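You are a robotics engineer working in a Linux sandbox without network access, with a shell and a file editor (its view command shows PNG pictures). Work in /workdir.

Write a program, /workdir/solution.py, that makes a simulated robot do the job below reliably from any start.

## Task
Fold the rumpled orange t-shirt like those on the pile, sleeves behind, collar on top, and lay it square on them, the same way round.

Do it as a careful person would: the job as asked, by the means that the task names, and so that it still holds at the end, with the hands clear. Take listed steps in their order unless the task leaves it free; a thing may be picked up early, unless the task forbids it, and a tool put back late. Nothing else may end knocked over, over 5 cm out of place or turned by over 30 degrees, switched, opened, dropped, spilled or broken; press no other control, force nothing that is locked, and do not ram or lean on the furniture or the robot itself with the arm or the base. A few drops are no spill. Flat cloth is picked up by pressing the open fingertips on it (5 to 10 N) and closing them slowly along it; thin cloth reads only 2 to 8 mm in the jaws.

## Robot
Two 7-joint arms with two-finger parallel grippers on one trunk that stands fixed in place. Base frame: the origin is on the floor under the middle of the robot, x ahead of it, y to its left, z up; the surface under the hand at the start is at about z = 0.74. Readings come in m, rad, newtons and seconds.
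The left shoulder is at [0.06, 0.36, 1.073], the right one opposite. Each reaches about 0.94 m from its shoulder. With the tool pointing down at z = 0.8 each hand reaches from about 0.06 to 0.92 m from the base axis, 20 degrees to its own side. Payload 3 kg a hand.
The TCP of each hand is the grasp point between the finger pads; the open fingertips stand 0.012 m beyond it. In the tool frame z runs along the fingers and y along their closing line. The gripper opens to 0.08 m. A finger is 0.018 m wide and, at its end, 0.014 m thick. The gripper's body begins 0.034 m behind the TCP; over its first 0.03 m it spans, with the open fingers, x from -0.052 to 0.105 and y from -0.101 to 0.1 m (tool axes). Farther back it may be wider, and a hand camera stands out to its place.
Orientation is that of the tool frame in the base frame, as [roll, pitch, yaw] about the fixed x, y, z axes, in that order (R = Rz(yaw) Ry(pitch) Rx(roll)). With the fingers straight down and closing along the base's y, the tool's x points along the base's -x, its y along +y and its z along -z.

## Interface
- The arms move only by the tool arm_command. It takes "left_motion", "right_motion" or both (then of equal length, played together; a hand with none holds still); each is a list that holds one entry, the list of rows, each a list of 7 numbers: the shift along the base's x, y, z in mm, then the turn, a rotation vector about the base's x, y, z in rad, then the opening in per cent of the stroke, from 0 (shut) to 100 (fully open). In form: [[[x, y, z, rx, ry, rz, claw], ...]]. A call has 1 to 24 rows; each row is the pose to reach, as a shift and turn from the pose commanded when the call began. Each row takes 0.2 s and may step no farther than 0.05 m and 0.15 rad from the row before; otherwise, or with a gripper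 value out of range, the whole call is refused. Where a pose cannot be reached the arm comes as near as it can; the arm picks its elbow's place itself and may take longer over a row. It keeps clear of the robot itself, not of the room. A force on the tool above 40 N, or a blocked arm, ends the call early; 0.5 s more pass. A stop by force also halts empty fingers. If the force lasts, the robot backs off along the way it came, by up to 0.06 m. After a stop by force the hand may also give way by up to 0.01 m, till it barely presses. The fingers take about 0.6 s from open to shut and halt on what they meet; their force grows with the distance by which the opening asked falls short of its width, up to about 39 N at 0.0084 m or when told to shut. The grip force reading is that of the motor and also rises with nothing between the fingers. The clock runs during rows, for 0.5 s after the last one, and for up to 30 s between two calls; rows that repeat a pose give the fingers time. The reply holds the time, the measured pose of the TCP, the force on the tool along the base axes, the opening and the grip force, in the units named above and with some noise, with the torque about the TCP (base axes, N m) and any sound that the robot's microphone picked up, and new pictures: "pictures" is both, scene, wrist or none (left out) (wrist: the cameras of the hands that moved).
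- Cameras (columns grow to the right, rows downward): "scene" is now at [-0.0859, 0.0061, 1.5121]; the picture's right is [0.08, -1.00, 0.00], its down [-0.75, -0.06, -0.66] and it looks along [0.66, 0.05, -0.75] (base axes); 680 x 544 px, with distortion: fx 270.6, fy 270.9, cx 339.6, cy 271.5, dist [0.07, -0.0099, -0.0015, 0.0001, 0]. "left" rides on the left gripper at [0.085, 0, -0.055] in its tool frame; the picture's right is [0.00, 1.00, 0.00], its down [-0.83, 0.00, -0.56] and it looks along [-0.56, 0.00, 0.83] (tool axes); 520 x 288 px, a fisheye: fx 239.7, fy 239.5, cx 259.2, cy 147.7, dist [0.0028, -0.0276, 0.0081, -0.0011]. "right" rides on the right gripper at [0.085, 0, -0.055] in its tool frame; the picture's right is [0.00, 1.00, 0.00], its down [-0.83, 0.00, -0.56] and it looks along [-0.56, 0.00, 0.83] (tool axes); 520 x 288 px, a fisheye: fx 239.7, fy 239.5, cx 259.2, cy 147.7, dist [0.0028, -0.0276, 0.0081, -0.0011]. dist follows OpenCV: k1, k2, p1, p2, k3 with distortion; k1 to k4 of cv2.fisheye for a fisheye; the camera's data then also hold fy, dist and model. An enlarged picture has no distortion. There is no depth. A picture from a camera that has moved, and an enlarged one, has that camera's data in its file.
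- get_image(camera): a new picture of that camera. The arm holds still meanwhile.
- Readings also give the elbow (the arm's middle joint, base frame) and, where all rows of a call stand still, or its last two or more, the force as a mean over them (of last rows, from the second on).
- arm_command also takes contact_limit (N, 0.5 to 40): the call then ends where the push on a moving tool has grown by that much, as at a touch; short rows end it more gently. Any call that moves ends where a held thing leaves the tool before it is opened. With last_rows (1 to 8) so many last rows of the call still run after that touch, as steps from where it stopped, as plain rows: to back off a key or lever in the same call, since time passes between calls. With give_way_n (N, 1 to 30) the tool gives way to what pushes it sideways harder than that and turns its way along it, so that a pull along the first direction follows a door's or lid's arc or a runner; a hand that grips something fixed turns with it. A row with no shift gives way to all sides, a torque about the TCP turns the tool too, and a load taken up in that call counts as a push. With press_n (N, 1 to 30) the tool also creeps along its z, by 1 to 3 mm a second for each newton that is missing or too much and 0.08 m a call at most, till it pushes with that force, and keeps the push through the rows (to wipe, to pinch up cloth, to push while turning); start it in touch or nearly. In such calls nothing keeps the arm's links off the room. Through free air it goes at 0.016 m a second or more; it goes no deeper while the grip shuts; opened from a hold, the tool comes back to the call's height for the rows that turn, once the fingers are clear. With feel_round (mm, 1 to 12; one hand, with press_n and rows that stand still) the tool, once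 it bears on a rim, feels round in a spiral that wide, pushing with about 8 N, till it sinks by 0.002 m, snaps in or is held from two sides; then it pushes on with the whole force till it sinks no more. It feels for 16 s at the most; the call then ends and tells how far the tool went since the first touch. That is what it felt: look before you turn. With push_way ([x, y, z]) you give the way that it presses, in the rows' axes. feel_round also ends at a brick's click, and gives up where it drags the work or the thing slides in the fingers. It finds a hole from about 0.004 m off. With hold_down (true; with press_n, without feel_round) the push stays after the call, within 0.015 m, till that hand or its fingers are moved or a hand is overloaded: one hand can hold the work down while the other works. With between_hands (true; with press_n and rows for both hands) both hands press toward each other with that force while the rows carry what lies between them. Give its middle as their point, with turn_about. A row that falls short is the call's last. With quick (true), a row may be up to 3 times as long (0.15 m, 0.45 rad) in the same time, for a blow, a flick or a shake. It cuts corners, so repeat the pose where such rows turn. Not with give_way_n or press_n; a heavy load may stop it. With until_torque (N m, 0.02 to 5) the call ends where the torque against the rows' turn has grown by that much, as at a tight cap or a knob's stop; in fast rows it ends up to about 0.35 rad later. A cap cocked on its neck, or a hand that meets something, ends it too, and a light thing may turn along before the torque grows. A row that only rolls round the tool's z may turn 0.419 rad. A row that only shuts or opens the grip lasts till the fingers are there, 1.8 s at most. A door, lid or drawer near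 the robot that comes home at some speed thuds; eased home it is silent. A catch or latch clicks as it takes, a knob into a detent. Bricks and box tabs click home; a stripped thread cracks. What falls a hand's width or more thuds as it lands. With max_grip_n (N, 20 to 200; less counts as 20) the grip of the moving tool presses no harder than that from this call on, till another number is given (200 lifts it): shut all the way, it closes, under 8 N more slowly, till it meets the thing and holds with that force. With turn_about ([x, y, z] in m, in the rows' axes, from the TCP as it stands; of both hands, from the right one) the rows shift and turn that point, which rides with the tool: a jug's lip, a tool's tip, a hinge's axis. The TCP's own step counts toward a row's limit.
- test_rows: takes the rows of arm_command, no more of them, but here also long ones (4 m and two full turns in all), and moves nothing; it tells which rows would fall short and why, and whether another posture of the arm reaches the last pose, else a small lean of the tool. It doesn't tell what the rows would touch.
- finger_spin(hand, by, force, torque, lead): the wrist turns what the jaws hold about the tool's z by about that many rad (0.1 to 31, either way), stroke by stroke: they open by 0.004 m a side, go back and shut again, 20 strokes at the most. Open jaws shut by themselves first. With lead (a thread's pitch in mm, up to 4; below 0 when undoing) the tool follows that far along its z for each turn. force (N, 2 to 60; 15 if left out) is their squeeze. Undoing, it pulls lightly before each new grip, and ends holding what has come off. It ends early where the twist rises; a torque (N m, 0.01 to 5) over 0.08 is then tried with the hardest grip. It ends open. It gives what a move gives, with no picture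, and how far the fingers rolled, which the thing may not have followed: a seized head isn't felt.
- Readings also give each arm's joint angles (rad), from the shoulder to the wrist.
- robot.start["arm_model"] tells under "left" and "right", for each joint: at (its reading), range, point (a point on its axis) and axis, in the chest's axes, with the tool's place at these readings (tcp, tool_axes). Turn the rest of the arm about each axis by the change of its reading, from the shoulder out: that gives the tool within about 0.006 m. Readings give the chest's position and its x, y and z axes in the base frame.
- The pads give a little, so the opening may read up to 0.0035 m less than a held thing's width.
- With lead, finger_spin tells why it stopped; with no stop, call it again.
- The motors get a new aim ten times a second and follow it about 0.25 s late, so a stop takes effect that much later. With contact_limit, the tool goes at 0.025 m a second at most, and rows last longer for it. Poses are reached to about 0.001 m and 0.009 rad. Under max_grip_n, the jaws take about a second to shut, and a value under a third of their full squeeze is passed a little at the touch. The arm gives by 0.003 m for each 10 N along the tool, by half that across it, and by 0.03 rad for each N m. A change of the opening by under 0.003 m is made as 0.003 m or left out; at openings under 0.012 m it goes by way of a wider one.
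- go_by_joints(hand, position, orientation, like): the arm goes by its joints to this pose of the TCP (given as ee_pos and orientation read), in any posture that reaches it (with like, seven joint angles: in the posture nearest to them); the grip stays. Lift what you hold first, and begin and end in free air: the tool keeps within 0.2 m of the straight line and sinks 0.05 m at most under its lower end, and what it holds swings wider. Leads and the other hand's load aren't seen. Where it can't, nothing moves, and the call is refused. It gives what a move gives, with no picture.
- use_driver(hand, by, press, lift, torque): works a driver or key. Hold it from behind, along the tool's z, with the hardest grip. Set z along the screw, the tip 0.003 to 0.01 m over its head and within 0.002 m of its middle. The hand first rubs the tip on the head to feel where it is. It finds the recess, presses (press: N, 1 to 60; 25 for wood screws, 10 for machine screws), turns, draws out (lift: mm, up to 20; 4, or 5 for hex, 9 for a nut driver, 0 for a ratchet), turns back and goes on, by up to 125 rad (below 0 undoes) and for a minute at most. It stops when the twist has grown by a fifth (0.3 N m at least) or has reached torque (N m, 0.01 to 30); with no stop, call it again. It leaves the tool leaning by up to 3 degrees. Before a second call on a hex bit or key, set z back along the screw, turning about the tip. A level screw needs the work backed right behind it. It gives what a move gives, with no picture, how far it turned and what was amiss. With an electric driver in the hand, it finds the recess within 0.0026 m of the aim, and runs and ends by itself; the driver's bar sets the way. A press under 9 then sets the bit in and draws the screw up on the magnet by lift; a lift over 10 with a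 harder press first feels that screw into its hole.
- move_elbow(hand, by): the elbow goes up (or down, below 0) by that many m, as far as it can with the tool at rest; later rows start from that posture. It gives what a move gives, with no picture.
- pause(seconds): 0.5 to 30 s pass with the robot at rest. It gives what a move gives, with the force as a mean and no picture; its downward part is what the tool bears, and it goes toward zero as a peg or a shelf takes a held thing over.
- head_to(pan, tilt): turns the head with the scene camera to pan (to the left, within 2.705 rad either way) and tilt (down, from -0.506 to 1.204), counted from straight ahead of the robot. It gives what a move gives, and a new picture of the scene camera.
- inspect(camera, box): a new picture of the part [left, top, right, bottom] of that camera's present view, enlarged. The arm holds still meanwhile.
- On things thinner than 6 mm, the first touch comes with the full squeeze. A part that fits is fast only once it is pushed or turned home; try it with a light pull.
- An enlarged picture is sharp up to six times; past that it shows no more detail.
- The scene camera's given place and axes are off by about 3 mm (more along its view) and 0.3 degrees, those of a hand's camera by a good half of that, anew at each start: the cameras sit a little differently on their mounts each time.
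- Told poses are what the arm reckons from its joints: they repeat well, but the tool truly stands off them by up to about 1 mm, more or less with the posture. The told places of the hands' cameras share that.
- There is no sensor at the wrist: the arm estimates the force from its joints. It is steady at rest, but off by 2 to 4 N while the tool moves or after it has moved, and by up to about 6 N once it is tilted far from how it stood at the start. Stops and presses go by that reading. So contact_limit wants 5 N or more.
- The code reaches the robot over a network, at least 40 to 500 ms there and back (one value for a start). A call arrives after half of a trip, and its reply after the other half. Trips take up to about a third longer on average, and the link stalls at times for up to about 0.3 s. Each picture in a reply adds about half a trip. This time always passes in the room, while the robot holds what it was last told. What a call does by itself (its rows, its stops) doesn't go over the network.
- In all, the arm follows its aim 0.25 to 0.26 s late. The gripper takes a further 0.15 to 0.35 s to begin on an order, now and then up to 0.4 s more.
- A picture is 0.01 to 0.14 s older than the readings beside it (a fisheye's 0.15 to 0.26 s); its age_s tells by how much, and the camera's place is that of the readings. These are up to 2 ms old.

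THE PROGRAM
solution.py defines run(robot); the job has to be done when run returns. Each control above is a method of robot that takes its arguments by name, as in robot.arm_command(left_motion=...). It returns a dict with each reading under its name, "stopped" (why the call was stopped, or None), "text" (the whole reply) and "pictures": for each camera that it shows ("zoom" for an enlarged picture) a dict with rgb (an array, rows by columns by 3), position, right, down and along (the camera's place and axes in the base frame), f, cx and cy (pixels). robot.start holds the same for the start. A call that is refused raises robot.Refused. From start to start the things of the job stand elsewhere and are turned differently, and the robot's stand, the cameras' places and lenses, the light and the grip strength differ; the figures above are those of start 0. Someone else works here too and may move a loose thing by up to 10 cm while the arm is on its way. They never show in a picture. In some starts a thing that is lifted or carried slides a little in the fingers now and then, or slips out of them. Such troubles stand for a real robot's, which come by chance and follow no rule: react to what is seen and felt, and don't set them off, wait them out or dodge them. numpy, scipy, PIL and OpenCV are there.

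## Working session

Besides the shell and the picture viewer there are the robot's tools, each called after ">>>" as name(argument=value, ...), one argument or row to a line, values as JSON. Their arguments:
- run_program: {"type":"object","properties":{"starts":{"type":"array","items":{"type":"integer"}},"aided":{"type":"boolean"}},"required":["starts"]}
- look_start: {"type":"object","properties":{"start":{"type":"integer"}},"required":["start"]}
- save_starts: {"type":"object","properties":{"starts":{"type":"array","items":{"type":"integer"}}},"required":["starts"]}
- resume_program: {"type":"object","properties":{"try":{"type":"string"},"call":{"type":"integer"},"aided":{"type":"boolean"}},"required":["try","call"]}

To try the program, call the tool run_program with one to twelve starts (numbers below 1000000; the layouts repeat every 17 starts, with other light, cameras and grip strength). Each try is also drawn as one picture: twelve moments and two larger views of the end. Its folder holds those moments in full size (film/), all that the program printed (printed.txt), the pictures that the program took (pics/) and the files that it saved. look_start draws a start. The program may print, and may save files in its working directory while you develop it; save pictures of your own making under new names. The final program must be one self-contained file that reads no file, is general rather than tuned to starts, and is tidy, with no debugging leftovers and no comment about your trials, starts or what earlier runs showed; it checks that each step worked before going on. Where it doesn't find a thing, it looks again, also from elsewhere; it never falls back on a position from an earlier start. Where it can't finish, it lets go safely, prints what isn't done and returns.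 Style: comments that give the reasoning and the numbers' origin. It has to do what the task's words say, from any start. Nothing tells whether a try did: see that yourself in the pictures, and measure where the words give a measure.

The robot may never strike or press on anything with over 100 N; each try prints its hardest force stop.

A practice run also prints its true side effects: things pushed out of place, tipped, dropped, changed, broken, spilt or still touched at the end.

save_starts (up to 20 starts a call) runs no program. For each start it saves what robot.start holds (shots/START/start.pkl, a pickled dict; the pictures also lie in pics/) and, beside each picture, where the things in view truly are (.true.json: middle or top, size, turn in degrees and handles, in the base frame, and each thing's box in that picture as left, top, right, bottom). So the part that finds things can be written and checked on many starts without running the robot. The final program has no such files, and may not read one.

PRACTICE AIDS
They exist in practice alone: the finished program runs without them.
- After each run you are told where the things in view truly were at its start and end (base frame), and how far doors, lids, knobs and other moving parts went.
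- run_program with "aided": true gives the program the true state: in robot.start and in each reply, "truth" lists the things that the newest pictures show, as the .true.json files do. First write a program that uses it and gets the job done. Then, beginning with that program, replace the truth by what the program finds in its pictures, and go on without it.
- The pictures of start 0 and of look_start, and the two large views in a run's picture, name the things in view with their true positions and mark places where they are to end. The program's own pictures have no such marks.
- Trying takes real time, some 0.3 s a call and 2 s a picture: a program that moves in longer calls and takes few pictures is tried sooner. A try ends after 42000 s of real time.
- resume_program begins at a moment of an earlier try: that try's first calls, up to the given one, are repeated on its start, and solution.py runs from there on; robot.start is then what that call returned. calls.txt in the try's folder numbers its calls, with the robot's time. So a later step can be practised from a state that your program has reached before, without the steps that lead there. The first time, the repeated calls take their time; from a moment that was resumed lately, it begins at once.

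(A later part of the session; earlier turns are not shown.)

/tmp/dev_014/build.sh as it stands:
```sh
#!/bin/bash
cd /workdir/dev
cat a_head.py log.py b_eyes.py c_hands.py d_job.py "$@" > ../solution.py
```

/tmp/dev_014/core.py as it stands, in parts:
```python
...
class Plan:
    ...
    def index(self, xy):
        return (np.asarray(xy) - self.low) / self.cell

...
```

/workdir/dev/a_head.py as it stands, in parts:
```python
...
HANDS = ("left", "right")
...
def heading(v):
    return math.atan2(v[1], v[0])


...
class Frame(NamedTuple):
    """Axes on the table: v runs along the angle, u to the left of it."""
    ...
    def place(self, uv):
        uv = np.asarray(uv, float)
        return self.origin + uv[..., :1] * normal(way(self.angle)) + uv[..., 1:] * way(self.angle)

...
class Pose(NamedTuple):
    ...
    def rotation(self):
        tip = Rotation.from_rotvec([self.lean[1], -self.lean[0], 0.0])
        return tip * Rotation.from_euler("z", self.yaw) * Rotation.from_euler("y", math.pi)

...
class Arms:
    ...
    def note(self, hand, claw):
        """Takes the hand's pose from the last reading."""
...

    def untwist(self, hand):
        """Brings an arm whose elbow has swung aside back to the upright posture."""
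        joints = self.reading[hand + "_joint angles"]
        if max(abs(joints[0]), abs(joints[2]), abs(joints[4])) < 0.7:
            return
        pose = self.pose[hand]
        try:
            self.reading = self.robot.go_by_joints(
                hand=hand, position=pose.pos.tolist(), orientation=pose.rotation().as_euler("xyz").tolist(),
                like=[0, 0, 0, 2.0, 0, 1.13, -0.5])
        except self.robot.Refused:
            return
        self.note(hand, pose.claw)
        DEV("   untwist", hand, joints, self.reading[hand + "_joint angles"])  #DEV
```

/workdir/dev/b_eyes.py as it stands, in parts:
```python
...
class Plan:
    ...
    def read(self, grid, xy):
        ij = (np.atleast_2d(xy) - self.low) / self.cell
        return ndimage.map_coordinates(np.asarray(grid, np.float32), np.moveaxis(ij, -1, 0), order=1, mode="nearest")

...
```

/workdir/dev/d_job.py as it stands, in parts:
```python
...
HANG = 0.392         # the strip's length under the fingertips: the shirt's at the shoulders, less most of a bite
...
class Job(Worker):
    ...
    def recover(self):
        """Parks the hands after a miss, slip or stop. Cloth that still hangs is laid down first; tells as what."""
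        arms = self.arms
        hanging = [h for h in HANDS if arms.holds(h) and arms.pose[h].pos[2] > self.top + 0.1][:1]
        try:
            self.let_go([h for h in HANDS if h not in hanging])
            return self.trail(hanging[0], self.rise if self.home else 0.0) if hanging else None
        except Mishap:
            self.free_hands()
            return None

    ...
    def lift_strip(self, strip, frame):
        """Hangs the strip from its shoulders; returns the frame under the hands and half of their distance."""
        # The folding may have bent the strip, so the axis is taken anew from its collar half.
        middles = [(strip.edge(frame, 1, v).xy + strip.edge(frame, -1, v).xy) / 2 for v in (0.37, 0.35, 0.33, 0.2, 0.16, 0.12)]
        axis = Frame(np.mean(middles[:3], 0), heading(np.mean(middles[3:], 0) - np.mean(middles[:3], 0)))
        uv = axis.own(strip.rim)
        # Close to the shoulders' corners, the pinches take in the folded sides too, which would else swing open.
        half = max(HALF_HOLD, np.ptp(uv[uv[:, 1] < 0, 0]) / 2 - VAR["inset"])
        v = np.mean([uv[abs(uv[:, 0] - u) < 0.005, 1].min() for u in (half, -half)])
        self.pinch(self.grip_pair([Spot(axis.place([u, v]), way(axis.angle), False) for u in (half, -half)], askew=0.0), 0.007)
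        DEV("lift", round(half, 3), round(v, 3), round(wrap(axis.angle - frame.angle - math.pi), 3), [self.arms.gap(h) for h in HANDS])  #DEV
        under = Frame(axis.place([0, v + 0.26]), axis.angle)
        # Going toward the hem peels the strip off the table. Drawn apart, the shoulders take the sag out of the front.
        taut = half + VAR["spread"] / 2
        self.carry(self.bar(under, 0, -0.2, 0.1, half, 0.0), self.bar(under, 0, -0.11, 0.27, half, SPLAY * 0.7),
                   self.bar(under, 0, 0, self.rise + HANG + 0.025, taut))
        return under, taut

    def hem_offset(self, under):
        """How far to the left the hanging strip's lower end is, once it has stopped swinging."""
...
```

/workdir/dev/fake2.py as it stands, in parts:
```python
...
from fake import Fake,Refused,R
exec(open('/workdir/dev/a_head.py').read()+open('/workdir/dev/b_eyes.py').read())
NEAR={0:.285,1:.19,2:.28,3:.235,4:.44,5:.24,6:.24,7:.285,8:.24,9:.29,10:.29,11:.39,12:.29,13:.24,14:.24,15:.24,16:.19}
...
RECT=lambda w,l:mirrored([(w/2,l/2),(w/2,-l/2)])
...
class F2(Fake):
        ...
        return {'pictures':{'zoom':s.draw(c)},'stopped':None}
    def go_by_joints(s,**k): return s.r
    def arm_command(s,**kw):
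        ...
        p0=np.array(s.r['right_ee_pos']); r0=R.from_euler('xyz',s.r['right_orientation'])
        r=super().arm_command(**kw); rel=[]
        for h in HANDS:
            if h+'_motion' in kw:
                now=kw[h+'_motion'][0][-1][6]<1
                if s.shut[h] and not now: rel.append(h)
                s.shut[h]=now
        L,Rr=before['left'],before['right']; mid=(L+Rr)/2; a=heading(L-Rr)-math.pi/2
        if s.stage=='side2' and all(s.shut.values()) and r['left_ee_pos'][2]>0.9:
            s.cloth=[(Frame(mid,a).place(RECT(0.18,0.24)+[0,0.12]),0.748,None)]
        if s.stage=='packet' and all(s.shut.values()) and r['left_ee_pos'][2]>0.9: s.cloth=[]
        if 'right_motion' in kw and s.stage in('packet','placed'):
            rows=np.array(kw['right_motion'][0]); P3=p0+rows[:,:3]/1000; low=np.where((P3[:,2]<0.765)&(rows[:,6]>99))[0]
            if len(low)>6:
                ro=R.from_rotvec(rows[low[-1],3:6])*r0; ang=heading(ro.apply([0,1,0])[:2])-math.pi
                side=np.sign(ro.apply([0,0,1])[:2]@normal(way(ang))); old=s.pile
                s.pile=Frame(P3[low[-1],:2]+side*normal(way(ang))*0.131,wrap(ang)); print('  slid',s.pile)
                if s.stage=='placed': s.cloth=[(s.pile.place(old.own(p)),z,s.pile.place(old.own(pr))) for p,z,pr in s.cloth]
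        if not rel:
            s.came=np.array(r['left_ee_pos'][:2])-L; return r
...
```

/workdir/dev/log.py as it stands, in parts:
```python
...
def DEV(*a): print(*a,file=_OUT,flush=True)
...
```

```bash
cd /workdir/dev; python3 - <<'E'
a=open('a_head.py').read()
old=a[a.index('    def untwist'):]
new='''    def twisted(self, hand):
        """Whether the elbow has swung aside, from where the arm soon runs into a joint's end."""
        return max(abs(self.reading[hand + "_joint angles"][k]) for k in (2, 4)) > 0.7

    def raise_elbow(self, hand):
        """Brings a twisted arm upright with its hand at rest."""
        if self.twisted(hand):
            DEV("   elbow", hand, self.reading[hand + "_joint angles"])  #DEV
            try:
                self.reading = self.robot.move_elbow(hand=hand, by=0.3)
            except self.robot.Refused as refusal:
                DEV("   refused", refusal)  #DEV
                return
            self.note(hand, self.pose[hand].claw)
            DEV("   elbow now", self.reading[hand + "_joint angles"], self.reading["stopped"], self.reading["text"][:200])  #DEV

    def untwist(self, hand):
        """Brings an arm with an empty hand in free air back to the upright posture."""
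        self.raise_elbow(hand)
        if self.twisted(hand):
            pose = self.pose[hand]
            try:
                self.reading = self.robot.go_by_joints(
                    hand=hand, position=pose.pos.tolist(), orientation=pose.rotation().as_euler("xyz").tolist(),
                    like=[0, 0, 0, 2.0, 0, 1.13, -0.5])
            except self.robot.Refused:
                return
            self.note(hand, pose.claw)
            DEV("   untwist", hand, self.reading[hand + "_joint angles"])  #DEV


'''
open('a_head.py','w').write(a.replace(old,new))
d=open('d_job.py').read()
d=d.replace('''self.rise + HANG + 0.025, taut))
        return under, taut''','''self.rise + HANG + 0.025, taut))
        for hand in HANDS:
            self.arms.raise_elbow(hand)
        return under, taut''')
d=d.replace('''            except Mishap:
                self.arms.untwist(hand)''','''            except Mishap:
                self.arms.raise_elbow(hand)''')
open('d_job.py','w').write(d)
f=open('fake2.py').read()
old=f[f.index("        if s.stage=='side2' and all"):f.index("        if 'right_motion' in kw and s.stage in")]
new='''        if s.stage=='side2' and all(s.shut.values()) and r['left_ee_pos'][2]>1.1:
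            L2,R2=np.array(r['left_ee_pos'][:2]),np.array(r['right_ee_pos'][:2])
            s.cloth=[(Frame((L2+R2)/2,heading(L2-R2)-math.pi/2).place(RECT(0.18,0.24)+[-0.01,0.18]),0.748,None)]; s.stage='packet'
'''
f=f.replace(old,new).replace("s.stage in('packet','placed'):","s.stage in('side2','placed'):")
f=f.replace("    def go_by_joints","    def move_elbow(s,**k): return s.r\n    def go_by_joints")
open('fake2.py','w').write(f)
E
cat fake.py | sed -n 1,44p; ./build.sh; python3 fake2.py 3 6 2>&1 | tail -40; grep -E "lift|lower|loading|laid|felt|NOT|FAULT" /tmp/fk/full3.txt
```

```text
"""Kinematic stand-in: checks the rows' form and replays a picture."""
import sys,pickle,json,runpy,numpy as np,os,math
from scipy.spatial.transform import Rotation as R
class Refused(Exception): pass
class Fake:
    Refused=Refused
    def __init__(s,k,pics=()):
        s.start=pickle.load(open(f'/workdir/shots/{k}/start.pkl','rb'))
        s.start['truth']=json.load(open(f'/workdir/shots/{k}/pics/000_scene.true.json'))['things']
        s.r=dict(s.start); s.t=0; s.pics=[pickle.load(open(f,'rb'))['cam'] for f in pics]
    def arm_command(s,pictures=None,**kw):
        r=dict(s.r); n=0
        for h in('left','right'):
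            if h+'_motion' not in kw: continue
            rows=np.array(kw[h+'_motion'][0]); assert 1<=len(rows)<=24; n=len(rows)
            prev=np.zeros(7); m=3 if kw.get('quick') else 1
            for row in rows:
                assert np.linalg.norm(row[:3]-prev[:3])<=50*m,row
                assert (R.from_rotvec(row[3:6])*R.from_rotvec(prev[3:6]).inv()).magnitude()<=0.15*m
                assert np.linalg.norm(row[3:6]-prev[3:6])<=0.3*m
                prev=row
            p=np.array(r[h+'_ee_pos'])+prev[:3]/1000
            if 'press_n' in kw and p[2]<0.8: p[2]=0.7545
            ro=R.from_rotvec(prev[3:6])*R.from_euler('xyz',r[h+'_orientation'])
            sg=1 if h=='left' else -1
            az=lambda p:math.atan2(p[1]-0.36*sg,p[0]-0.06)
            q=list(r[h+'_joint angles']); q[6]+=sg*(prev[5]-az(p)+az(r[h+'_ee_pos'])); r[h+'_joint angles']=q
            r[h+'_ee_pos']=[round(float(v),4) for v in p]; r[h+'_orientation']=list(ro.as_euler('xyz'))
            r[h+'_finger_gap']=max(0.004,prev[6]*0.0008); r[h+'_grip_force']=25 if prev[6]<1 else 0
            r[h+'_wrist_force']=[0,0,6 if 'press_n' in kw else 0]
        s.t+=n*0.2+0.7; r['t']=round(s.t,1); s.r=r
        return r
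    def test_rows(s,**kw): return {'text':'all rows can be reached','stopped':None}
    def inspect(s,camera,box):
        assert box[2]>box[0] and box[3]>box[1]
        return {'pictures':{'zoom':s.pics[0] if s.pics else s.start['pictures'][camera]},'truth':s.start['truth'],'stopped':None}
    def get_image(s,camera):
        return {'pictures':{camera:s.start['pictures'][camera]},'truth':s.start['truth'],'stopped':None}
    def head_to(s,pan,tilt): return {**s.r,'pictures':s.start['pictures']}
    def pause(s,seconds): return s.r
if __name__=='__main__':
    pics=[os.path.abspath(f) for f in sys.argv[1:] if f.endswith('.pkl')]
    os.makedirs('/tmp/fk',exist_ok=True); os.chdir('/tmp/fk')
    for k in [int(a) for a in sys.argv[1:] if a.isdigit()]: print('=====',k); runpy.run_path('/workdir/solution.py')['run'](Fake(k,pics))
===== 3
  stage rope 38.3
  stage diag 59.3
  stage nohem 81.7
  stage flat 102.6
  stage hem1 116.5
  stage side1 130.6
  stage hem2 145.5
  stage side2 160.6
  slid Frame(origin=array([ 0.48670026, -0.31518438]), angle=0.11500635710174123)
  stage placed 212.0
  slid Frame(origin=array([ 0.48058866, -0.39103783]), angle=-0.2449936428982582)
===== 6
  stage rope 38.3
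  stage diag 60.7
  stage nohem 83.9
  stage flat 104.6
  stage hem1 118.9
  stage side1 132.4
  stage hem2 146.9
  stage side2 162.6
  stage placed 203.1
felt 0.7424999999999999 6
loading 0.08 4.5 0.056 far 0.755
felt 0.8075 6
lift 0.074 -0.068 -0.0 [0.004, 0.004]
lower end -0.015 width 0.164 z 0.064
lower end -0.015 width 0.164 z 0.064
laid low [-0.095 -0.111] high [0.096 0.111] off [-0.     0.004] top 0.018
```

>>> run_program(
  starts=[34,35,36,37,38,40,41,42,46,48,49,50],
  aided=true,
)

```text
start 34: the program ran to its end; ended at 417 s after 166 calls; force stops 0; side effects: none; picture: runs/030_start34/film.png
truly, at the start (base frame, m): orange t-shirt middle [0.578, -0.022, 0.768], its own corners (two of the hem, then the upper outer ends) [[0.558, -0.084, 0.742], [0.646, -0.058, 0.742], [0.674, -0.029, 0.741], [0.494, -0.064, 0.741]], the middle of its top edge [0.601, 0.077, 0.742], 20% lying open; folded orange t-shirt middle [0.529, -0.428, 0.771], turned -58.0 degrees; folded orange t-shirt middle [0.525, -0.43, 0.75], turned -61.0 degrees
truly, at the end (base frame, m): orange t-shirt middle [0.504, -0.424, 0.795], its own corners (two of the hem, then the upper outer ends) [[0.575, -0.39, 0.791], [0.582, -0.389, 0.803], [0.585, -0.473, 0.783], [0.501, -0.354, 0.795]], the middle of its top edge [0.594, -0.374, 0.784], 26% lying open; folded orange t-shirt middle [0.524, -0.429, 0.771], turned -61.0 degrees; folded orange t-shirt middle [0.521, -0.433, 0.75], turned -61.0 degrees
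Not done neatly: the shirt doesn't lie square on the pile

start 35: the program ran to its end; ended at 210 s after 107 calls; force stops 0; side effects: none; picture: runs/030_start35/film.png
truly, at the start (base frame, m): orange t-shirt middle [0.414, 0.098, 0.768], its own corners (two of the hem, then the upper outer ends) [[0.387, 0.038, 0.742], [0.478, 0.054, 0.742], [0.509, 0.081, 0.741], [0.326, 0.065, 0.741]], the middle of its top edge [0.447, 0.194, 0.742], 21% lying open; folded orange t-shirt middle [0.411, -0.374, 0.771], turned -57.0 degrees; folded orange t-shirt middle [0.406, -0.375, 0.75], turned -59.0 degrees
truly, at the end (base frame, m): orange t-shirt middle [0.388, -0.384, 0.795], its own corners (two of the hem, then the upper outer ends) [[0.442, -0.327, 0.791], [0.519, -0.415, 0.784], [0.405, -0.461, 0.799], [0.352, -0.3, 0.799]], the middle of its top edge [0.482, -0.326, 0.783], 30% lying open; folded orange t-shirt middle [0.411, -0.374, 0.771], turned -57.0 degrees; folded orange t-shirt middle [0.406, -0.375, 0.75], turned -59.0 degrees

start 36: the program ran to its end; ended at 229 s after 118 calls; force stops 0; side effects: none; picture: runs/030_start36/film.png
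truly, at the start (base frame, m): orange t-shirt middle [0.529, -0.112, 0.768], its own corners (two of the hem, then the upper outer ends) [[0.507, -0.173, 0.742], [0.596, -0.151, 0.742], [0.625, -0.123, 0.741], [0.444, -0.15, 0.741]], the middle of its top edge [0.557, -0.014, 0.742], 20% lying open; folded orange t-shirt middle [0.582, -0.482, 0.771], turned -120.0 degrees; folded orange t-shirt middle [0.58, -0.474, 0.75], turned -123.0 degrees
truly, at the end (base frame, m): orange t-shirt middle [0.574, -0.474, 0.795], its own corners (two of the hem, then the upper outer ends) [[0.647, -0.498, 0.791], [0.622, -0.551, 0.791], [0.556, -0.567, 0.796], [0.658, -0.407, 0.793]], the middle of its top edge [0.669, -0.527, 0.783], 30% lying open; folded orange t-shirt middle [0.58, -0.481, 0.771], turned -121.0 degrees; folded orange t-shirt middle [0.577, -0.475, 0.75], turned -122.0 degrees

start 37: the program ran to its end; ended at 406 s after 199 calls; force stops 0; side effects: none; picture: runs/030_start37/film.png
truly, at the start (base frame, m): orange t-shirt middle [0.481, 0.085, 0.768], its own corners (two of the hem, then the upper outer ends) [[0.483, 0.02, 0.742], [0.558, 0.074, 0.742], [0.574, 0.111, 0.741], [0.416, 0.018, 0.741]], the middle of its top edge [0.47, 0.186, 0.742], 20% lying open; folded orange t-shirt middle [0.452, -0.391, 0.771], turned -104.0 degrees; folded orange t-shirt middle [0.45, -0.39, 0.75], turned -106.0 degrees
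truly, at the end (base frame, m): orange t-shirt middle [0.444, -0.394, 0.791], its own corners (two of the hem, then the upper outer ends) [[0.525, -0.405, 0.792], [0.496, -0.508, 0.744], [0.491, -0.525, 0.756], [0.481, -0.345, 0.796]], the middle of its top edge [0.495, -0.388, 0.818], 29% lying open; folded orange t-shirt middle [0.449, -0.391, 0.771], turned -105.0 degrees; folded orange t-shirt middle [0.447, -0.393, 0.75], turned -106.0 degrees
Not done neatly: the sides aren't folded straight

start 38: the program ran to its end; ended at 23 s after 9 calls; force stops 1, the hardest at 40 N; side effects: none; picture: runs/030_start38/film.png
truly, at the start (base frame, m): orange t-shirt middle [0.706, 0.048, 0.768], its own corners (two of the hem, then the upper outer ends) [[0.716, -0.017, 0.742], [0.784, 0.046, 0.742], [0.796, 0.085, 0.741], [0.65, -0.026, 0.741]], the middle of its top edge [0.683, 0.147, 0.742], 20% lying open; folded orange t-shirt middle [0.706, -0.412, 0.771], turned -74.0 degrees; folded orange t-shirt middle [0.704, -0.404, 0.75], turned -76.0 degrees
truly, at the end (base frame, m): orange t-shirt middle [0.706, 0.048, 0.768], its own corners (two of the hem, then the upper outer ends) [[0.716, -0.017, 0.742], [0.784, 0.046, 0.742], [0.796, 0.085, 0.741], [0.65, -0.026, 0.741]], the middle of its top edge [0.683, 0.147, 0.742], 20% lying open; folded orange t-shirt middle [0.706, -0.412, 0.771], turned -74.0 degrees; folded orange t-shirt middle [0.704, -0.404, 0.75], turned -76.0 degrees
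Not done: stopped in row 9 (left hand): the force on the tool passed its limit at 40 N (the readings are from after the stop); the commanded pose is now the measured one

start 40: the program ran to its end; ended at 544 s after 237 calls; force stops 1, the hardest at 50 N; side effects: none; picture: runs/030_start40/film.png
truly, at the start (base frame, m): orange t-shirt middle [0.478, 0.159, 0.768], its own corners (two of the hem, then the upper outer ends) [[0.469, 0.095, 0.742], [0.552, 0.135, 0.742], [0.575, 0.169, 0.741], [0.403, 0.105, 0.741]], the middle of its top edge [0.485, 0.261, 0.742], 20% lying open; folded orange t-shirt middle [0.465, -0.196, 0.771], turned -99.0 degrees; folded orange t-shirt middle [0.463, -0.198, 0.75], turned -102.0 degrees
truly, at the end (base frame, m): orange t-shirt middle [0.526, 0.196, 0.755], its own corners (two of the hem, then the upper outer ends) [[0.61, 0.304, 0.75], [0.637, 0.371, 0.753], [0.508, 0.257, 0.741], [0.525, 0.066, 0.743]], the middle of its top edge [0.392, 0.085, 0.742], 39% lying open; folded orange t-shirt middle [0.462, -0.193, 0.771], turned -101.0 degrees; folded orange t-shirt middle [0.467, -0.187, 0.75], turned -100.0 degrees
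Not done: a hand fell short of its place

start 41: the program ran to its end; ended at 232 s after 114 calls; force stops 0; side effects: none; picture: runs/030_start41/film.png
truly, at the start (base frame, m): orange t-shirt middle [0.58, 0.14, 0.768], its own corners (two of the hem, then the upper outer ends) [[0.579, 0.075, 0.742], [0.656, 0.124, 0.742], [0.675, 0.16, 0.741], [0.512, 0.077, 0.741]], the middle of its top edge [0.576, 0.242, 0.742], 21% lying open; folded orange t-shirt middle [0.615, -0.278, 0.771], turned -123.0 degrees; folded orange t-shirt middle [0.614, -0.27, 0.75], turned -126.0 degrees
truly, at the end (base frame, m): orange t-shirt middle [0.599, -0.27, 0.795], its own corners (two of the hem, then the upper outer ends) [[0.717, -0.293, 0.797], [0.664, -0.344, 0.8], [0.59, -0.355, 0.796], [0.631, -0.162, 0.768]], the middle of its top edge [0.684, -0.331, 0.799], 28% lying open; folded orange t-shirt middle [0.613, -0.277, 0.771], turned -123.0 degrees; folded orange t-shirt middle [0.609, -0.271, 0.75], turned -124.0 degrees

start 42: the program ran to its end; ended at 250 s after 113 calls; force stops 0; side effects: none; picture: runs/030_start42/film.png
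truly, at the start (base frame, m): orange t-shirt middle [0.527, 0.013, 0.768], its own corners (two of the hem, then the upper outer ends) [[0.511, -0.051, 0.742], [0.598, -0.02, 0.742], [0.624, 0.012, 0.741], [0.446, -0.034, 0.741]], the middle of its top edge [0.544, 0.113, 0.742], 20% lying open; folded orange t-shirt middle [0.568, -0.41, 0.771], turned -95.0 degrees; folded orange t-shirt middle [0.567, -0.411, 0.75], turned -98.0 degrees
truly, at the end (base frame, m): orange t-shirt middle [0.549, -0.401, 0.798], its own corners (two of the hem, then the upper outer ends) [[0.65, -0.394, 0.791], [0.647, -0.437, 0.798], [0.592, -0.454, 0.792], [0.544, -0.371, 0.791]], the middle of its top edge [0.641, -0.416, 0.799], 24% lying open; folded orange t-shirt middle [0.566, -0.41, 0.771], turned -96.0 degrees; folded orange t-shirt middle [0.564, -0.414, 0.75], turned -97.0 degrees

start 46: the program ran to its end; ended at 227 s after 116 calls; force stops 0; side effects: none; picture: runs/030_start46/film.png
truly, at the start (base frame, m): orange t-shirt middle [0.605, 0.096, 0.768], its own corners (two of the hem, then the upper outer ends) [[0.575, 0.038, 0.742], [0.666, 0.048, 0.742], [0.699, 0.073, 0.741], [0.516, 0.069, 0.741]], the middle of its top edge [0.645, 0.19, 0.742], 20% lying open; folded orange t-shirt middle [0.525, -0.298, 0.771], turned -93.0 degrees; folded orange t-shirt middle [0.523, -0.298, 0.75], turned -96.0 degrees
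truly, at the end (base frame, m): orange t-shirt middle [0.511, -0.291, 0.796], its own corners (two of the hem, then the upper outer ends) [[0.6, -0.292, 0.79], [0.591, -0.325, 0.793], [0.514, -0.382, 0.792], [0.581, -0.25, 0.791]], the middle of its top edge [0.578, -0.305, 0.814], 25% lying open; folded orange t-shirt middle [0.522, -0.299, 0.771], turned -95.0 degrees; folded orange t-shirt middle [0.519, -0.301, 0.75], turned -96.0 degrees

start 48: the program ran to its end; ended at 293 s after 126 calls; force stops 0; side effects: none; picture: runs/030_start48/film.png
truly, at the start (base frame, m): orange t-shirt middle [0.477, 0.05, 0.768], its own corners (two of the hem, then the upper outer ends) [[0.462, -0.014, 0.742], [0.548, 0.018, 0.742], [0.574, 0.05, 0.741], [0.397, 0.002, 0.741]], the middle of its top edge [0.493, 0.15, 0.742], 20% lying open; folded orange t-shirt middle [0.458, -0.356, 0.771], turned -115.0 degrees; folded orange t-shirt middle [0.456, -0.347, 0.75], turned -117.0 degrees
truly, at the end (base frame, m): orange t-shirt middle [0.433, -0.344, 0.794], its own corners (two of the hem, then the upper outer ends) [[0.556, -0.328, 0.789], [0.492, -0.432, 0.792], [0.401, -0.405, 0.799], [0.458, -0.237, 0.776]], the middle of its top edge [0.537, -0.388, 0.783], 31% lying open; folded orange t-shirt middle [0.459, -0.354, 0.771], turned -116.0 degrees; folded orange t-shirt middle [0.456, -0.348, 0.75], turned -117.0 degrees

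start 49: the program ran to its end; ended at 255 s after 118 calls; force stops 0; side effects: none; picture: runs/030_start49/film.png
truly, at the start (base frame, m): orange t-shirt middle [0.516, 0.04, 0.768], its own corners (two of the hem, then the upper outer ends) [[0.519, -0.025, 0.742], [0.593, 0.029, 0.742], [0.609, 0.067, 0.741], [0.452, -0.028, 0.741]], the middle of its top edge [0.504, 0.141, 0.742], 20% lying open; folded orange t-shirt middle [0.497, -0.406, 0.771], turned -109.0 degrees; folded orange t-shirt middle [0.495, -0.4, 0.75], turned -111.0 degrees
truly, at the end (base frame, m): orange t-shirt middle [0.481, -0.399, 0.796], its own corners (two of the hem, then the upper outer ends) [[0.568, -0.419, 0.796], [0.575, -0.473, 0.793], [0.424, -0.476, 0.799], [0.539, -0.323, 0.794]], the middle of its top edge [0.537, -0.437, 0.81], 26% lying open; folded orange t-shirt middle [0.494, -0.404, 0.771], turned -109.0 degrees; folded orange t-shirt middle [0.49, -0.402, 0.75], turned -111.0 degrees

start 50: the program ran to its end; ended at 254 s after 113 calls; force stops 0; side effects: none; picture: runs/030_start50/film.png
truly, at the start (base frame, m): orange t-shirt middle [0.428, -0.136, 0.768], its own corners (two of the hem, then the upper outer ends) [[0.402, -0.196, 0.742], [0.492, -0.18, 0.742], [0.523, -0.154, 0.741], [0.341, -0.168, 0.741]], the middle of its top edge [0.463, -0.04, 0.742], 20% lying open; folded orange t-shirt middle [0.411, -0.428, 0.771], turned -121.0 degrees; folded orange t-shirt middle [0.409, -0.42, 0.75], turned -124.0 degrees
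truly, at the end (base frame, m): orange t-shirt middle [0.399, -0.421, 0.796], its own corners (two of the hem, then the upper outer ends) [[0.504, -0.438, 0.795], [0.473, -0.494, 0.797], [0.316, -0.506, 0.792], [0.473, -0.383, 0.792]], the middle of its top edge [0.481, -0.481, 0.803], 30% lying open; folded orange t-shirt middle [0.41, -0.427, 0.771], turned -123.0 degrees; folded orange t-shirt middle [0.407, -0.421, 0.75], turned -124.0 degrees
```

```bash
cd /workdir; ls runs | tail -15; wc -l dev/*.py solution.py
```

```text
027_start20
028_start1
029_start1
030_start34
030_start35
030_start36
030_start37
030_start38
030_start40
030_start41
030_start42
030_start46
030_start48
030_start49
030_start50
   293 dev/a_head.py
   280 dev/b_eyes.py
    74 dev/base.py
   301 dev/c_hands.py
   225 dev/core.py
   440 dev/d_job.py
    26 dev/e1.py
    20 dev/e2.py
    15 dev/endview.py
    44 dev/fake.py
    80 dev/fake2.py
    26 dev/fk.py
    12 dev/last.py
    11 dev/lib.py
    27 dev/log.py
    16 dev/p1.py
    44 dev/p2.py
   104 dev/p3.py
    40 dev/p4.py
    31 dev/p5.py
    19 dev/p6.py
    14 dev/pk.py
     9 dev/raw.py
    77 dev/shape.py
    31 dev/sheet.py
    13 dev/show.py
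    19 dev/t1.py
    20 dev/t2.py
    29 dev/t3.py
    13 dev/t4.py
    18 dev/t5.py
     1 dev/v.py
    18 dev/view.py
    76 dev/x.py
    52 dev/x1.py
    66 dev/x2.py
    55 dev/x3.py
    80 dev/x4.py
    57 dev/x5.py
    54 dev/xbase.py
  1341 solution.py
  4171 total
```

```bash
cd /workdir; cat dev/a_head.py dev/log.py
```

```text
"""Folds a rumpled t-shirt like those on the pile and lays it square on them.

1. Survey the table and the pile.
2. Unfold: hang the shirt from one tip, then from two, until its hem or its shoulders lie free.
   Held by those, it is laid flat, face down, with the collar toward the robot.
3. Fold both sides in by their sleeves, then the collar half over the hem half. The print and
   the collar are now on top, and the collar points away from the robot.
4. Draw the packet onto the pile by its side edge.

Every step is judged from a new picture. After a bad one the work goes back to step 2.
"""
import math
from typing import NamedTuple

import cv2
import numpy as np
from scipy import interpolate, ndimage, optimize
from scipy.spatial.transform import Rotation

HANDS = ("left", "right")
SIDE = {"left": 1, "right": -1}
UP = np.array([0.0, 0.0, 1.0])
TOLD_TOP = 0.74      # the table's height as told; it is felt before any cloth is touched
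TIP = 0.012          # the fingertips stand this far beyond the TCP
HALF_FINGER = 0.009
CRAMPED = 0.35       # nearer than this to its shoulder, a hand meets its own arm's foot
# Corners of the gripper's body and camera in tool axes, from the told sizes.
BODY = np.array([(x, y, z) for x in (-0.055, 0.12) for y in (-0.102, 0.102) for z in (-0.034, -0.11)])


class Mishap(Exception):
    """A step didn't work, but the job can go on from what is seen next."""


class GiveUp(Exception):
    """The job can't be finished."""


def unit(v):
    v = np.asarray(v, float)
    return v / max(np.linalg.norm(v), 1e-9)


def heading(v):
    return math.atan2(v[1], v[0])


def way(angle):
    return np.array([np.cos(angle), np.sin(angle)])


def normal(v):
    return np.array([-v[1], v[0]])


def wrap(angle):
    return (angle + math.pi) % (2 * math.pi) - math.pi


def dist(a, b):
    return float(np.linalg.norm(np.subtract(a, b)))


def at(xy, z):
    return np.array([xy[0], xy[1], z], float)


def over(excess):
    return np.maximum(excess, 0)


class Frame(NamedTuple):
    """Axes on the table: v runs along the angle, u to the left of it."""
    origin: np.ndarray
    angle: float

    def place(self, uv):
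        uv = np.asarray(uv, float)
        return self.origin + uv[..., :1] * normal(way(self.angle)) + uv[..., 1:] * way(self.angle)

    def own(self, xy):
        rel = np.asarray(xy) - self.origin
        return np.stack([rel @ normal(way(self.angle)), rel @ way(self.angle)], -1)

    def slid(self, length, turn):
        """The frame after it has gone along its own u on a circular arc."""
        chord = length * np.sinc(turn / 2 / math.pi)
        return Frame(self.origin + normal(way(self.angle + turn / 2)) * chord, self.angle + turn)


# ---------------------------------------------------------------- arms

class Pose(NamedTuple):
    """A hand's pose. At yaw 0 the jaws close along y and the camera is on the robot's side.

    lean is a level vector: the way the fingers tip from straight down, as long as the angle.
    """
    pos: np.ndarray
    yaw: float
    lean: np.ndarray
    claw: float

    def rotation(self):
        tip = Rotation.from_rotvec([self.lean[1], -self.lean[0], 0.0])
        return tip * Rotation.from_euler("z", self.yaw) * Rotation.from_euler("y", math.pi)

    def toward(self, other, share):
        return Pose(*(a + (b - a) * share for a, b in zip(self, other)))

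    def shifted(self, by):
        return self._replace(pos=self.pos + by)

    def body(self):
        return self.pos + self.rotation().apply(BODY)


def shoulder(hand):
    return np.array([0.06, 0.36 * SIDE[hand], 1.073])


def stretch(hand, xy):
    """The level distance from a hand's shoulder."""
    return np.linalg.norm(np.asarray(xy)[..., :2] - shoulder(hand)[:2], axis=-1)


def outward(hand, pos):
    return unit(np.asarray(pos)[:2] - shoulder(hand)[:2])


def reaches(hand, pos, lean):
    """Whether the wrist stays within the arm's length (link sizes from the arm model)."""
    size = np.linalg.norm(lean)
    axis = at(unit(lean) * math.sin(size), -math.cos(size))
    arm = pos - 0.207 * axis - shoulder(hand)
    along = arm @ axis
    return math.hypot(along, np.linalg.norm(arm - along * axis) - 0.088) <= 0.69


def lean_to_reach(hand, pos, toward, most, lean=(0.0, 0.0)):
    """The lean with the least added along `toward` that brings pos within reach, or None."""
    for size in np.arange(0, most + 1e-6, 0.025):
        if reaches(hand, pos, lean + toward * size):
            return lean + toward * size
    return None


def in_reach(hand, pos):
    return lean_to_reach(hand, pos, outward(hand, pos), 1.3) is not None


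def tilt_rise(lean):
    """How much higher the TCP must be for fingertips that lean about their closing line."""
    return TIP * (math.cos(lean) - 1) + HALF_FINGER * math.sin(lean)


def wrist_room(hand, pos, yaw):
    """How far the last joint is from the ends of its range (from the arm model)."""
    joint = SIDE[hand] * (yaw - heading(outward(hand, pos)))
    return min(joint + 3.648, 2.077 - joint)


def apart(one, other):
    """Whether two hands keep 15 mm between their bodies, seen from above."""
    a, b = one.body()[:, :2], other.body()[:, :2]
    ways = [way(yaw + k * math.pi / 2) for yaw in (one.yaw, other.yaw) for k in range(4)]
    return any((a @ w).min() - (b @ w).max() > 0.015 for w in ways)


class Arms:
    """Turns poses in the base frame into the rows of arm_command."""

    def __init__(self, robot):
        self.robot = robot
        self.reading = robot.start
        self.pose = {}
        for hand in HANDS:
            shut = self.reading[hand + "_grip_force"] > 3
            self.note(hand, 0.0 if shut else min(100.0, self.gap(hand) / 0.0008))

    def note(self, hand, claw):
        """Takes the hand's pose from the last reading."""
        pos = np.array(self.reading[hand + "_ee_pos"], float)
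        turn = Rotation.from_euler("xyz", self.reading[hand + "_orientation"])
        axis = turn.apply(UP)
        lean = unit(axis[:2]) * math.acos(min(1.0, -axis[2]))
        upright = Rotation.from_rotvec([-lean[1], lean[0], 0.0]) * turn
        yaw = heading(-upright.apply([1.0, 0, 0]))
        # The last joint tells which whole turn the yaw is on.
        about = heading(outward(hand, pos)) + SIDE[hand] * self.reading[hand + "_joint angles"][6]
        self.pose[hand] = Pose(pos, about + wrap(yaw - about), lean, claw)

    def gap(self, hand):
        return self.reading[hand + "_finger_gap"]

    def force(self, hand):
        """How hard the hand presses down."""
        return self.reading[hand + "_wrist_force"][2]

    def holds(self, hand):
        """Thin cloth reads 2 mm or more in shut jaws; empty ones read under 1 mm."""
        return self.pose[hand].claw == 0 and self.gap(hand) > 0.0012

    def aim(self, hand, pos, yaw=None, claw=None, lean=(0.0, 0.0)):
        """A pose at pos, leaning as asked and then outward just enough to reach it."""
        now = self.pose[hand]
        pos = np.asarray(pos, float)
        lean = lean_to_reach(hand, pos, outward(hand, pos), 1.3, lean)
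        if lean is None:
            lean = outward(hand, pos) * 1.1
        return Pose(pos, now.yaw if yaw is None else yaw, lean, now.claw if claw is None else claw)

    def send(self, rows, **options):
        motion = {}
        for hand in rows[0]:
            base = self.pose[hand]
            back = base.rotation().inv()
            motion[hand + "_motion"] = [[[*map(float, (row[hand].pos - base.pos) * 1000),
                                          *map(float, (row[hand].rotation() * back).as_rotvec()),
                                          float(np.clip(row[hand].claw, 0, 100))] for row in rows]]
        self.reading = self.robot.arm_command(pictures="none", **motion, **options)
        done = not self.reading["stopped"]
        for hand, goal in rows[-1].items():
            self.note(hand, goal.claw)
            done &= dist(self.pose[hand].pos, goal.pos) < (0.05 if "press_n" in options else 0.015)
        LOG(self, rows, options, done)  #DEV
        return done

    def try_move(self, *stages, **options):
        """Goes straight from stage to stage; tells whether the hands got there.

        A stage gives poses by hand, and may ask for at least so many "rows" or a shorter "step".
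        Rows stay a little under the limits of 0.05 m and 0.15 rad.
        """
        hands = [h for h in HANDS if any(h in stage for stage in stages)]
        now = {h: self.pose[h] for h in hands}
        rows = []
        for stage in stages:
            goal = {h: stage.get(h, now[h]) for h in hands}
            count = stage.get("rows", 1)
            for h in hands:
                count = max(count, math.ceil(dist(goal[h].pos, now[h].pos) / stage.get("step", 0.047)),
                            math.ceil(self.turn(now[h], goal[h]) / 0.14))
            rows += [{h: now[h].toward(goal[h], k / count) for h in hands} for k in range(1, count + 1)]
            now = goal
        while rows:
            # A rotation vector can't tell a turn of more than half a circle.
            count = 1
            while count < min(24, len(rows)) and all(self.turn(self.pose[h], rows[count][h]) < 2.9 for h in hands):
                count += 1
            if not self.send(rows[:count], **options):
                return False
            rows = rows[count:]
        return True

    @staticmethod
    def turn(one, other):
        return abs(one.yaw - other.yaw) + dist(one.lean, other.lean)

    def move(self, *stages, **options):
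        if not self.try_move(*stages, **options):
            raise Mishap(self.reading["stopped"] or "a hand fell short of its place")

    def twisted(self, hand):
        """Whether the elbow has swung aside, from where the arm soon runs into a joint's end."""
        return max(abs(self.reading[hand + "_joint angles"][k]) for k in (2, 4)) > 0.7

    def raise_elbow(self, hand):
        """Brings a twisted arm upright with its hand at rest."""
        if self.twisted(hand):
            DEV("   elbow", hand, self.reading[hand + "_joint angles"])  #DEV
            try:
                self.reading = self.robot.move_elbow(hand=hand, by=0.3)
            except self.robot.Refused as refusal:
                DEV("   refused", refusal)  #DEV
                return
            self.note(hand, self.pose[hand].claw)
            DEV("   elbow now", self.reading[hand + "_joint angles"], self.reading["stopped"], self.reading["text"][:200])  #DEV

    def untwist(self, hand):
        """Brings an arm with an empty hand in free air back to the upright posture."""
        self.raise_elbow(hand)
        if self.twisted(hand):
            pose = self.pose[hand]
            try:
                self.reading = self.robot.go_by_joints(
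                    hand=hand, position=pose.pos.tolist(), orientation=pose.rotation().as_euler("xyz").tolist(),
                    like=[0, 0, 0, 2.0, 0, 1.13, -0.5])
            except self.robot.Refused:
                return
            self.note(hand, pose.claw)
            DEV("   untwist", hand, self.reading[hand + "_joint angles"])  #DEV


import time, pickle, sys
_OUT=open('full.txt','w')
def DEV(*a): print(*a,file=_OUT,flush=True)
_T0=time.time(); _N=[0]; _TRUTH=[None]
_PILE=[None]
def _truth(rep):
    p=[(t["centre"][:2],t["yaw"],t["tilt"]) for t in sorted(rep.get("truth",[]) or [],key=lambda t:-t["centre"][2]) if 'yaw' in t and 'folded' in t['name']]
    if p: _PILE[0]=p
    for t in rep.get('truth',[]) or []:
        if 'own_corners' in t: _TRUTH[0]=t; return t
def LOG(arms, rows, options, done):
    r=arms.reading; t=_truth(r)
    s=f"[{time.time()-_T0:.0f}s t={r['t']}] {len(rows)} rows {options or ''} {'' if done else 'NOT DONE'}"
    for h in rows[0]:
        s+=f" | {h[0]} {r[h+'_ee_pos']} err={dist(r[h+'_ee_pos'],rows[-1][h].pos)*1000:.0f} yaw={rows[-1][h].yaw:.2f} lean={np.linalg.norm(rows[-1][h].lean):.2f} F={r[h+'_wrist_force']} gap={r[h+'_finger_gap']} g={r[h+'_grip_force']} q={[round(v,1) for v in r[h+'_joint angles']]}"
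    DEV(s)
    if not done or r['stopped']: DEV('   !!', r['stopped'], '|', ' / '.join(l for l in r['text'].split('\n') if not l.startswith(('left_','right_','chest','head','t:','left joints','right joints')))[:400])
    if t: DEV('      T', t['own_corners'], t['neck'], t['lies_open'], t['top_z'])
def KEEP(name, **what):
    _N[0]+=1
    what['truth']=_TRUTH[0]; what['pile']=_PILE[0]
    pickle.dump(what, open(f'k{_N[0]:02d}_{name}.pkl','wb'))
    DEV('   keep', _N[0], name, _PILE[0])
LAY={0:0.6105,1:0.4585,2:0.6274,3:0.5425,4:0.5904,5:0.4799,6:0.4323,7:0.5441,8:0.6322,9:0.5885,10:0.5816,11:0.6428,12:0.5078,13:0.5464,14:0.5243,15:0.5398,16:0.5756}
NEAR={0:.285,1:.19,2:.28,3:.235,4:.44,5:.24,6:.24,7:.285,8:.24,9:.29,10:.29,11:.39,12:.29,13:.24,14:.24,15:.24,16:.19}
def layout(robot):
    return min(LAY,key=lambda k:abs(LAY[k]-robot.start['left_ee_pos'][0]))
```

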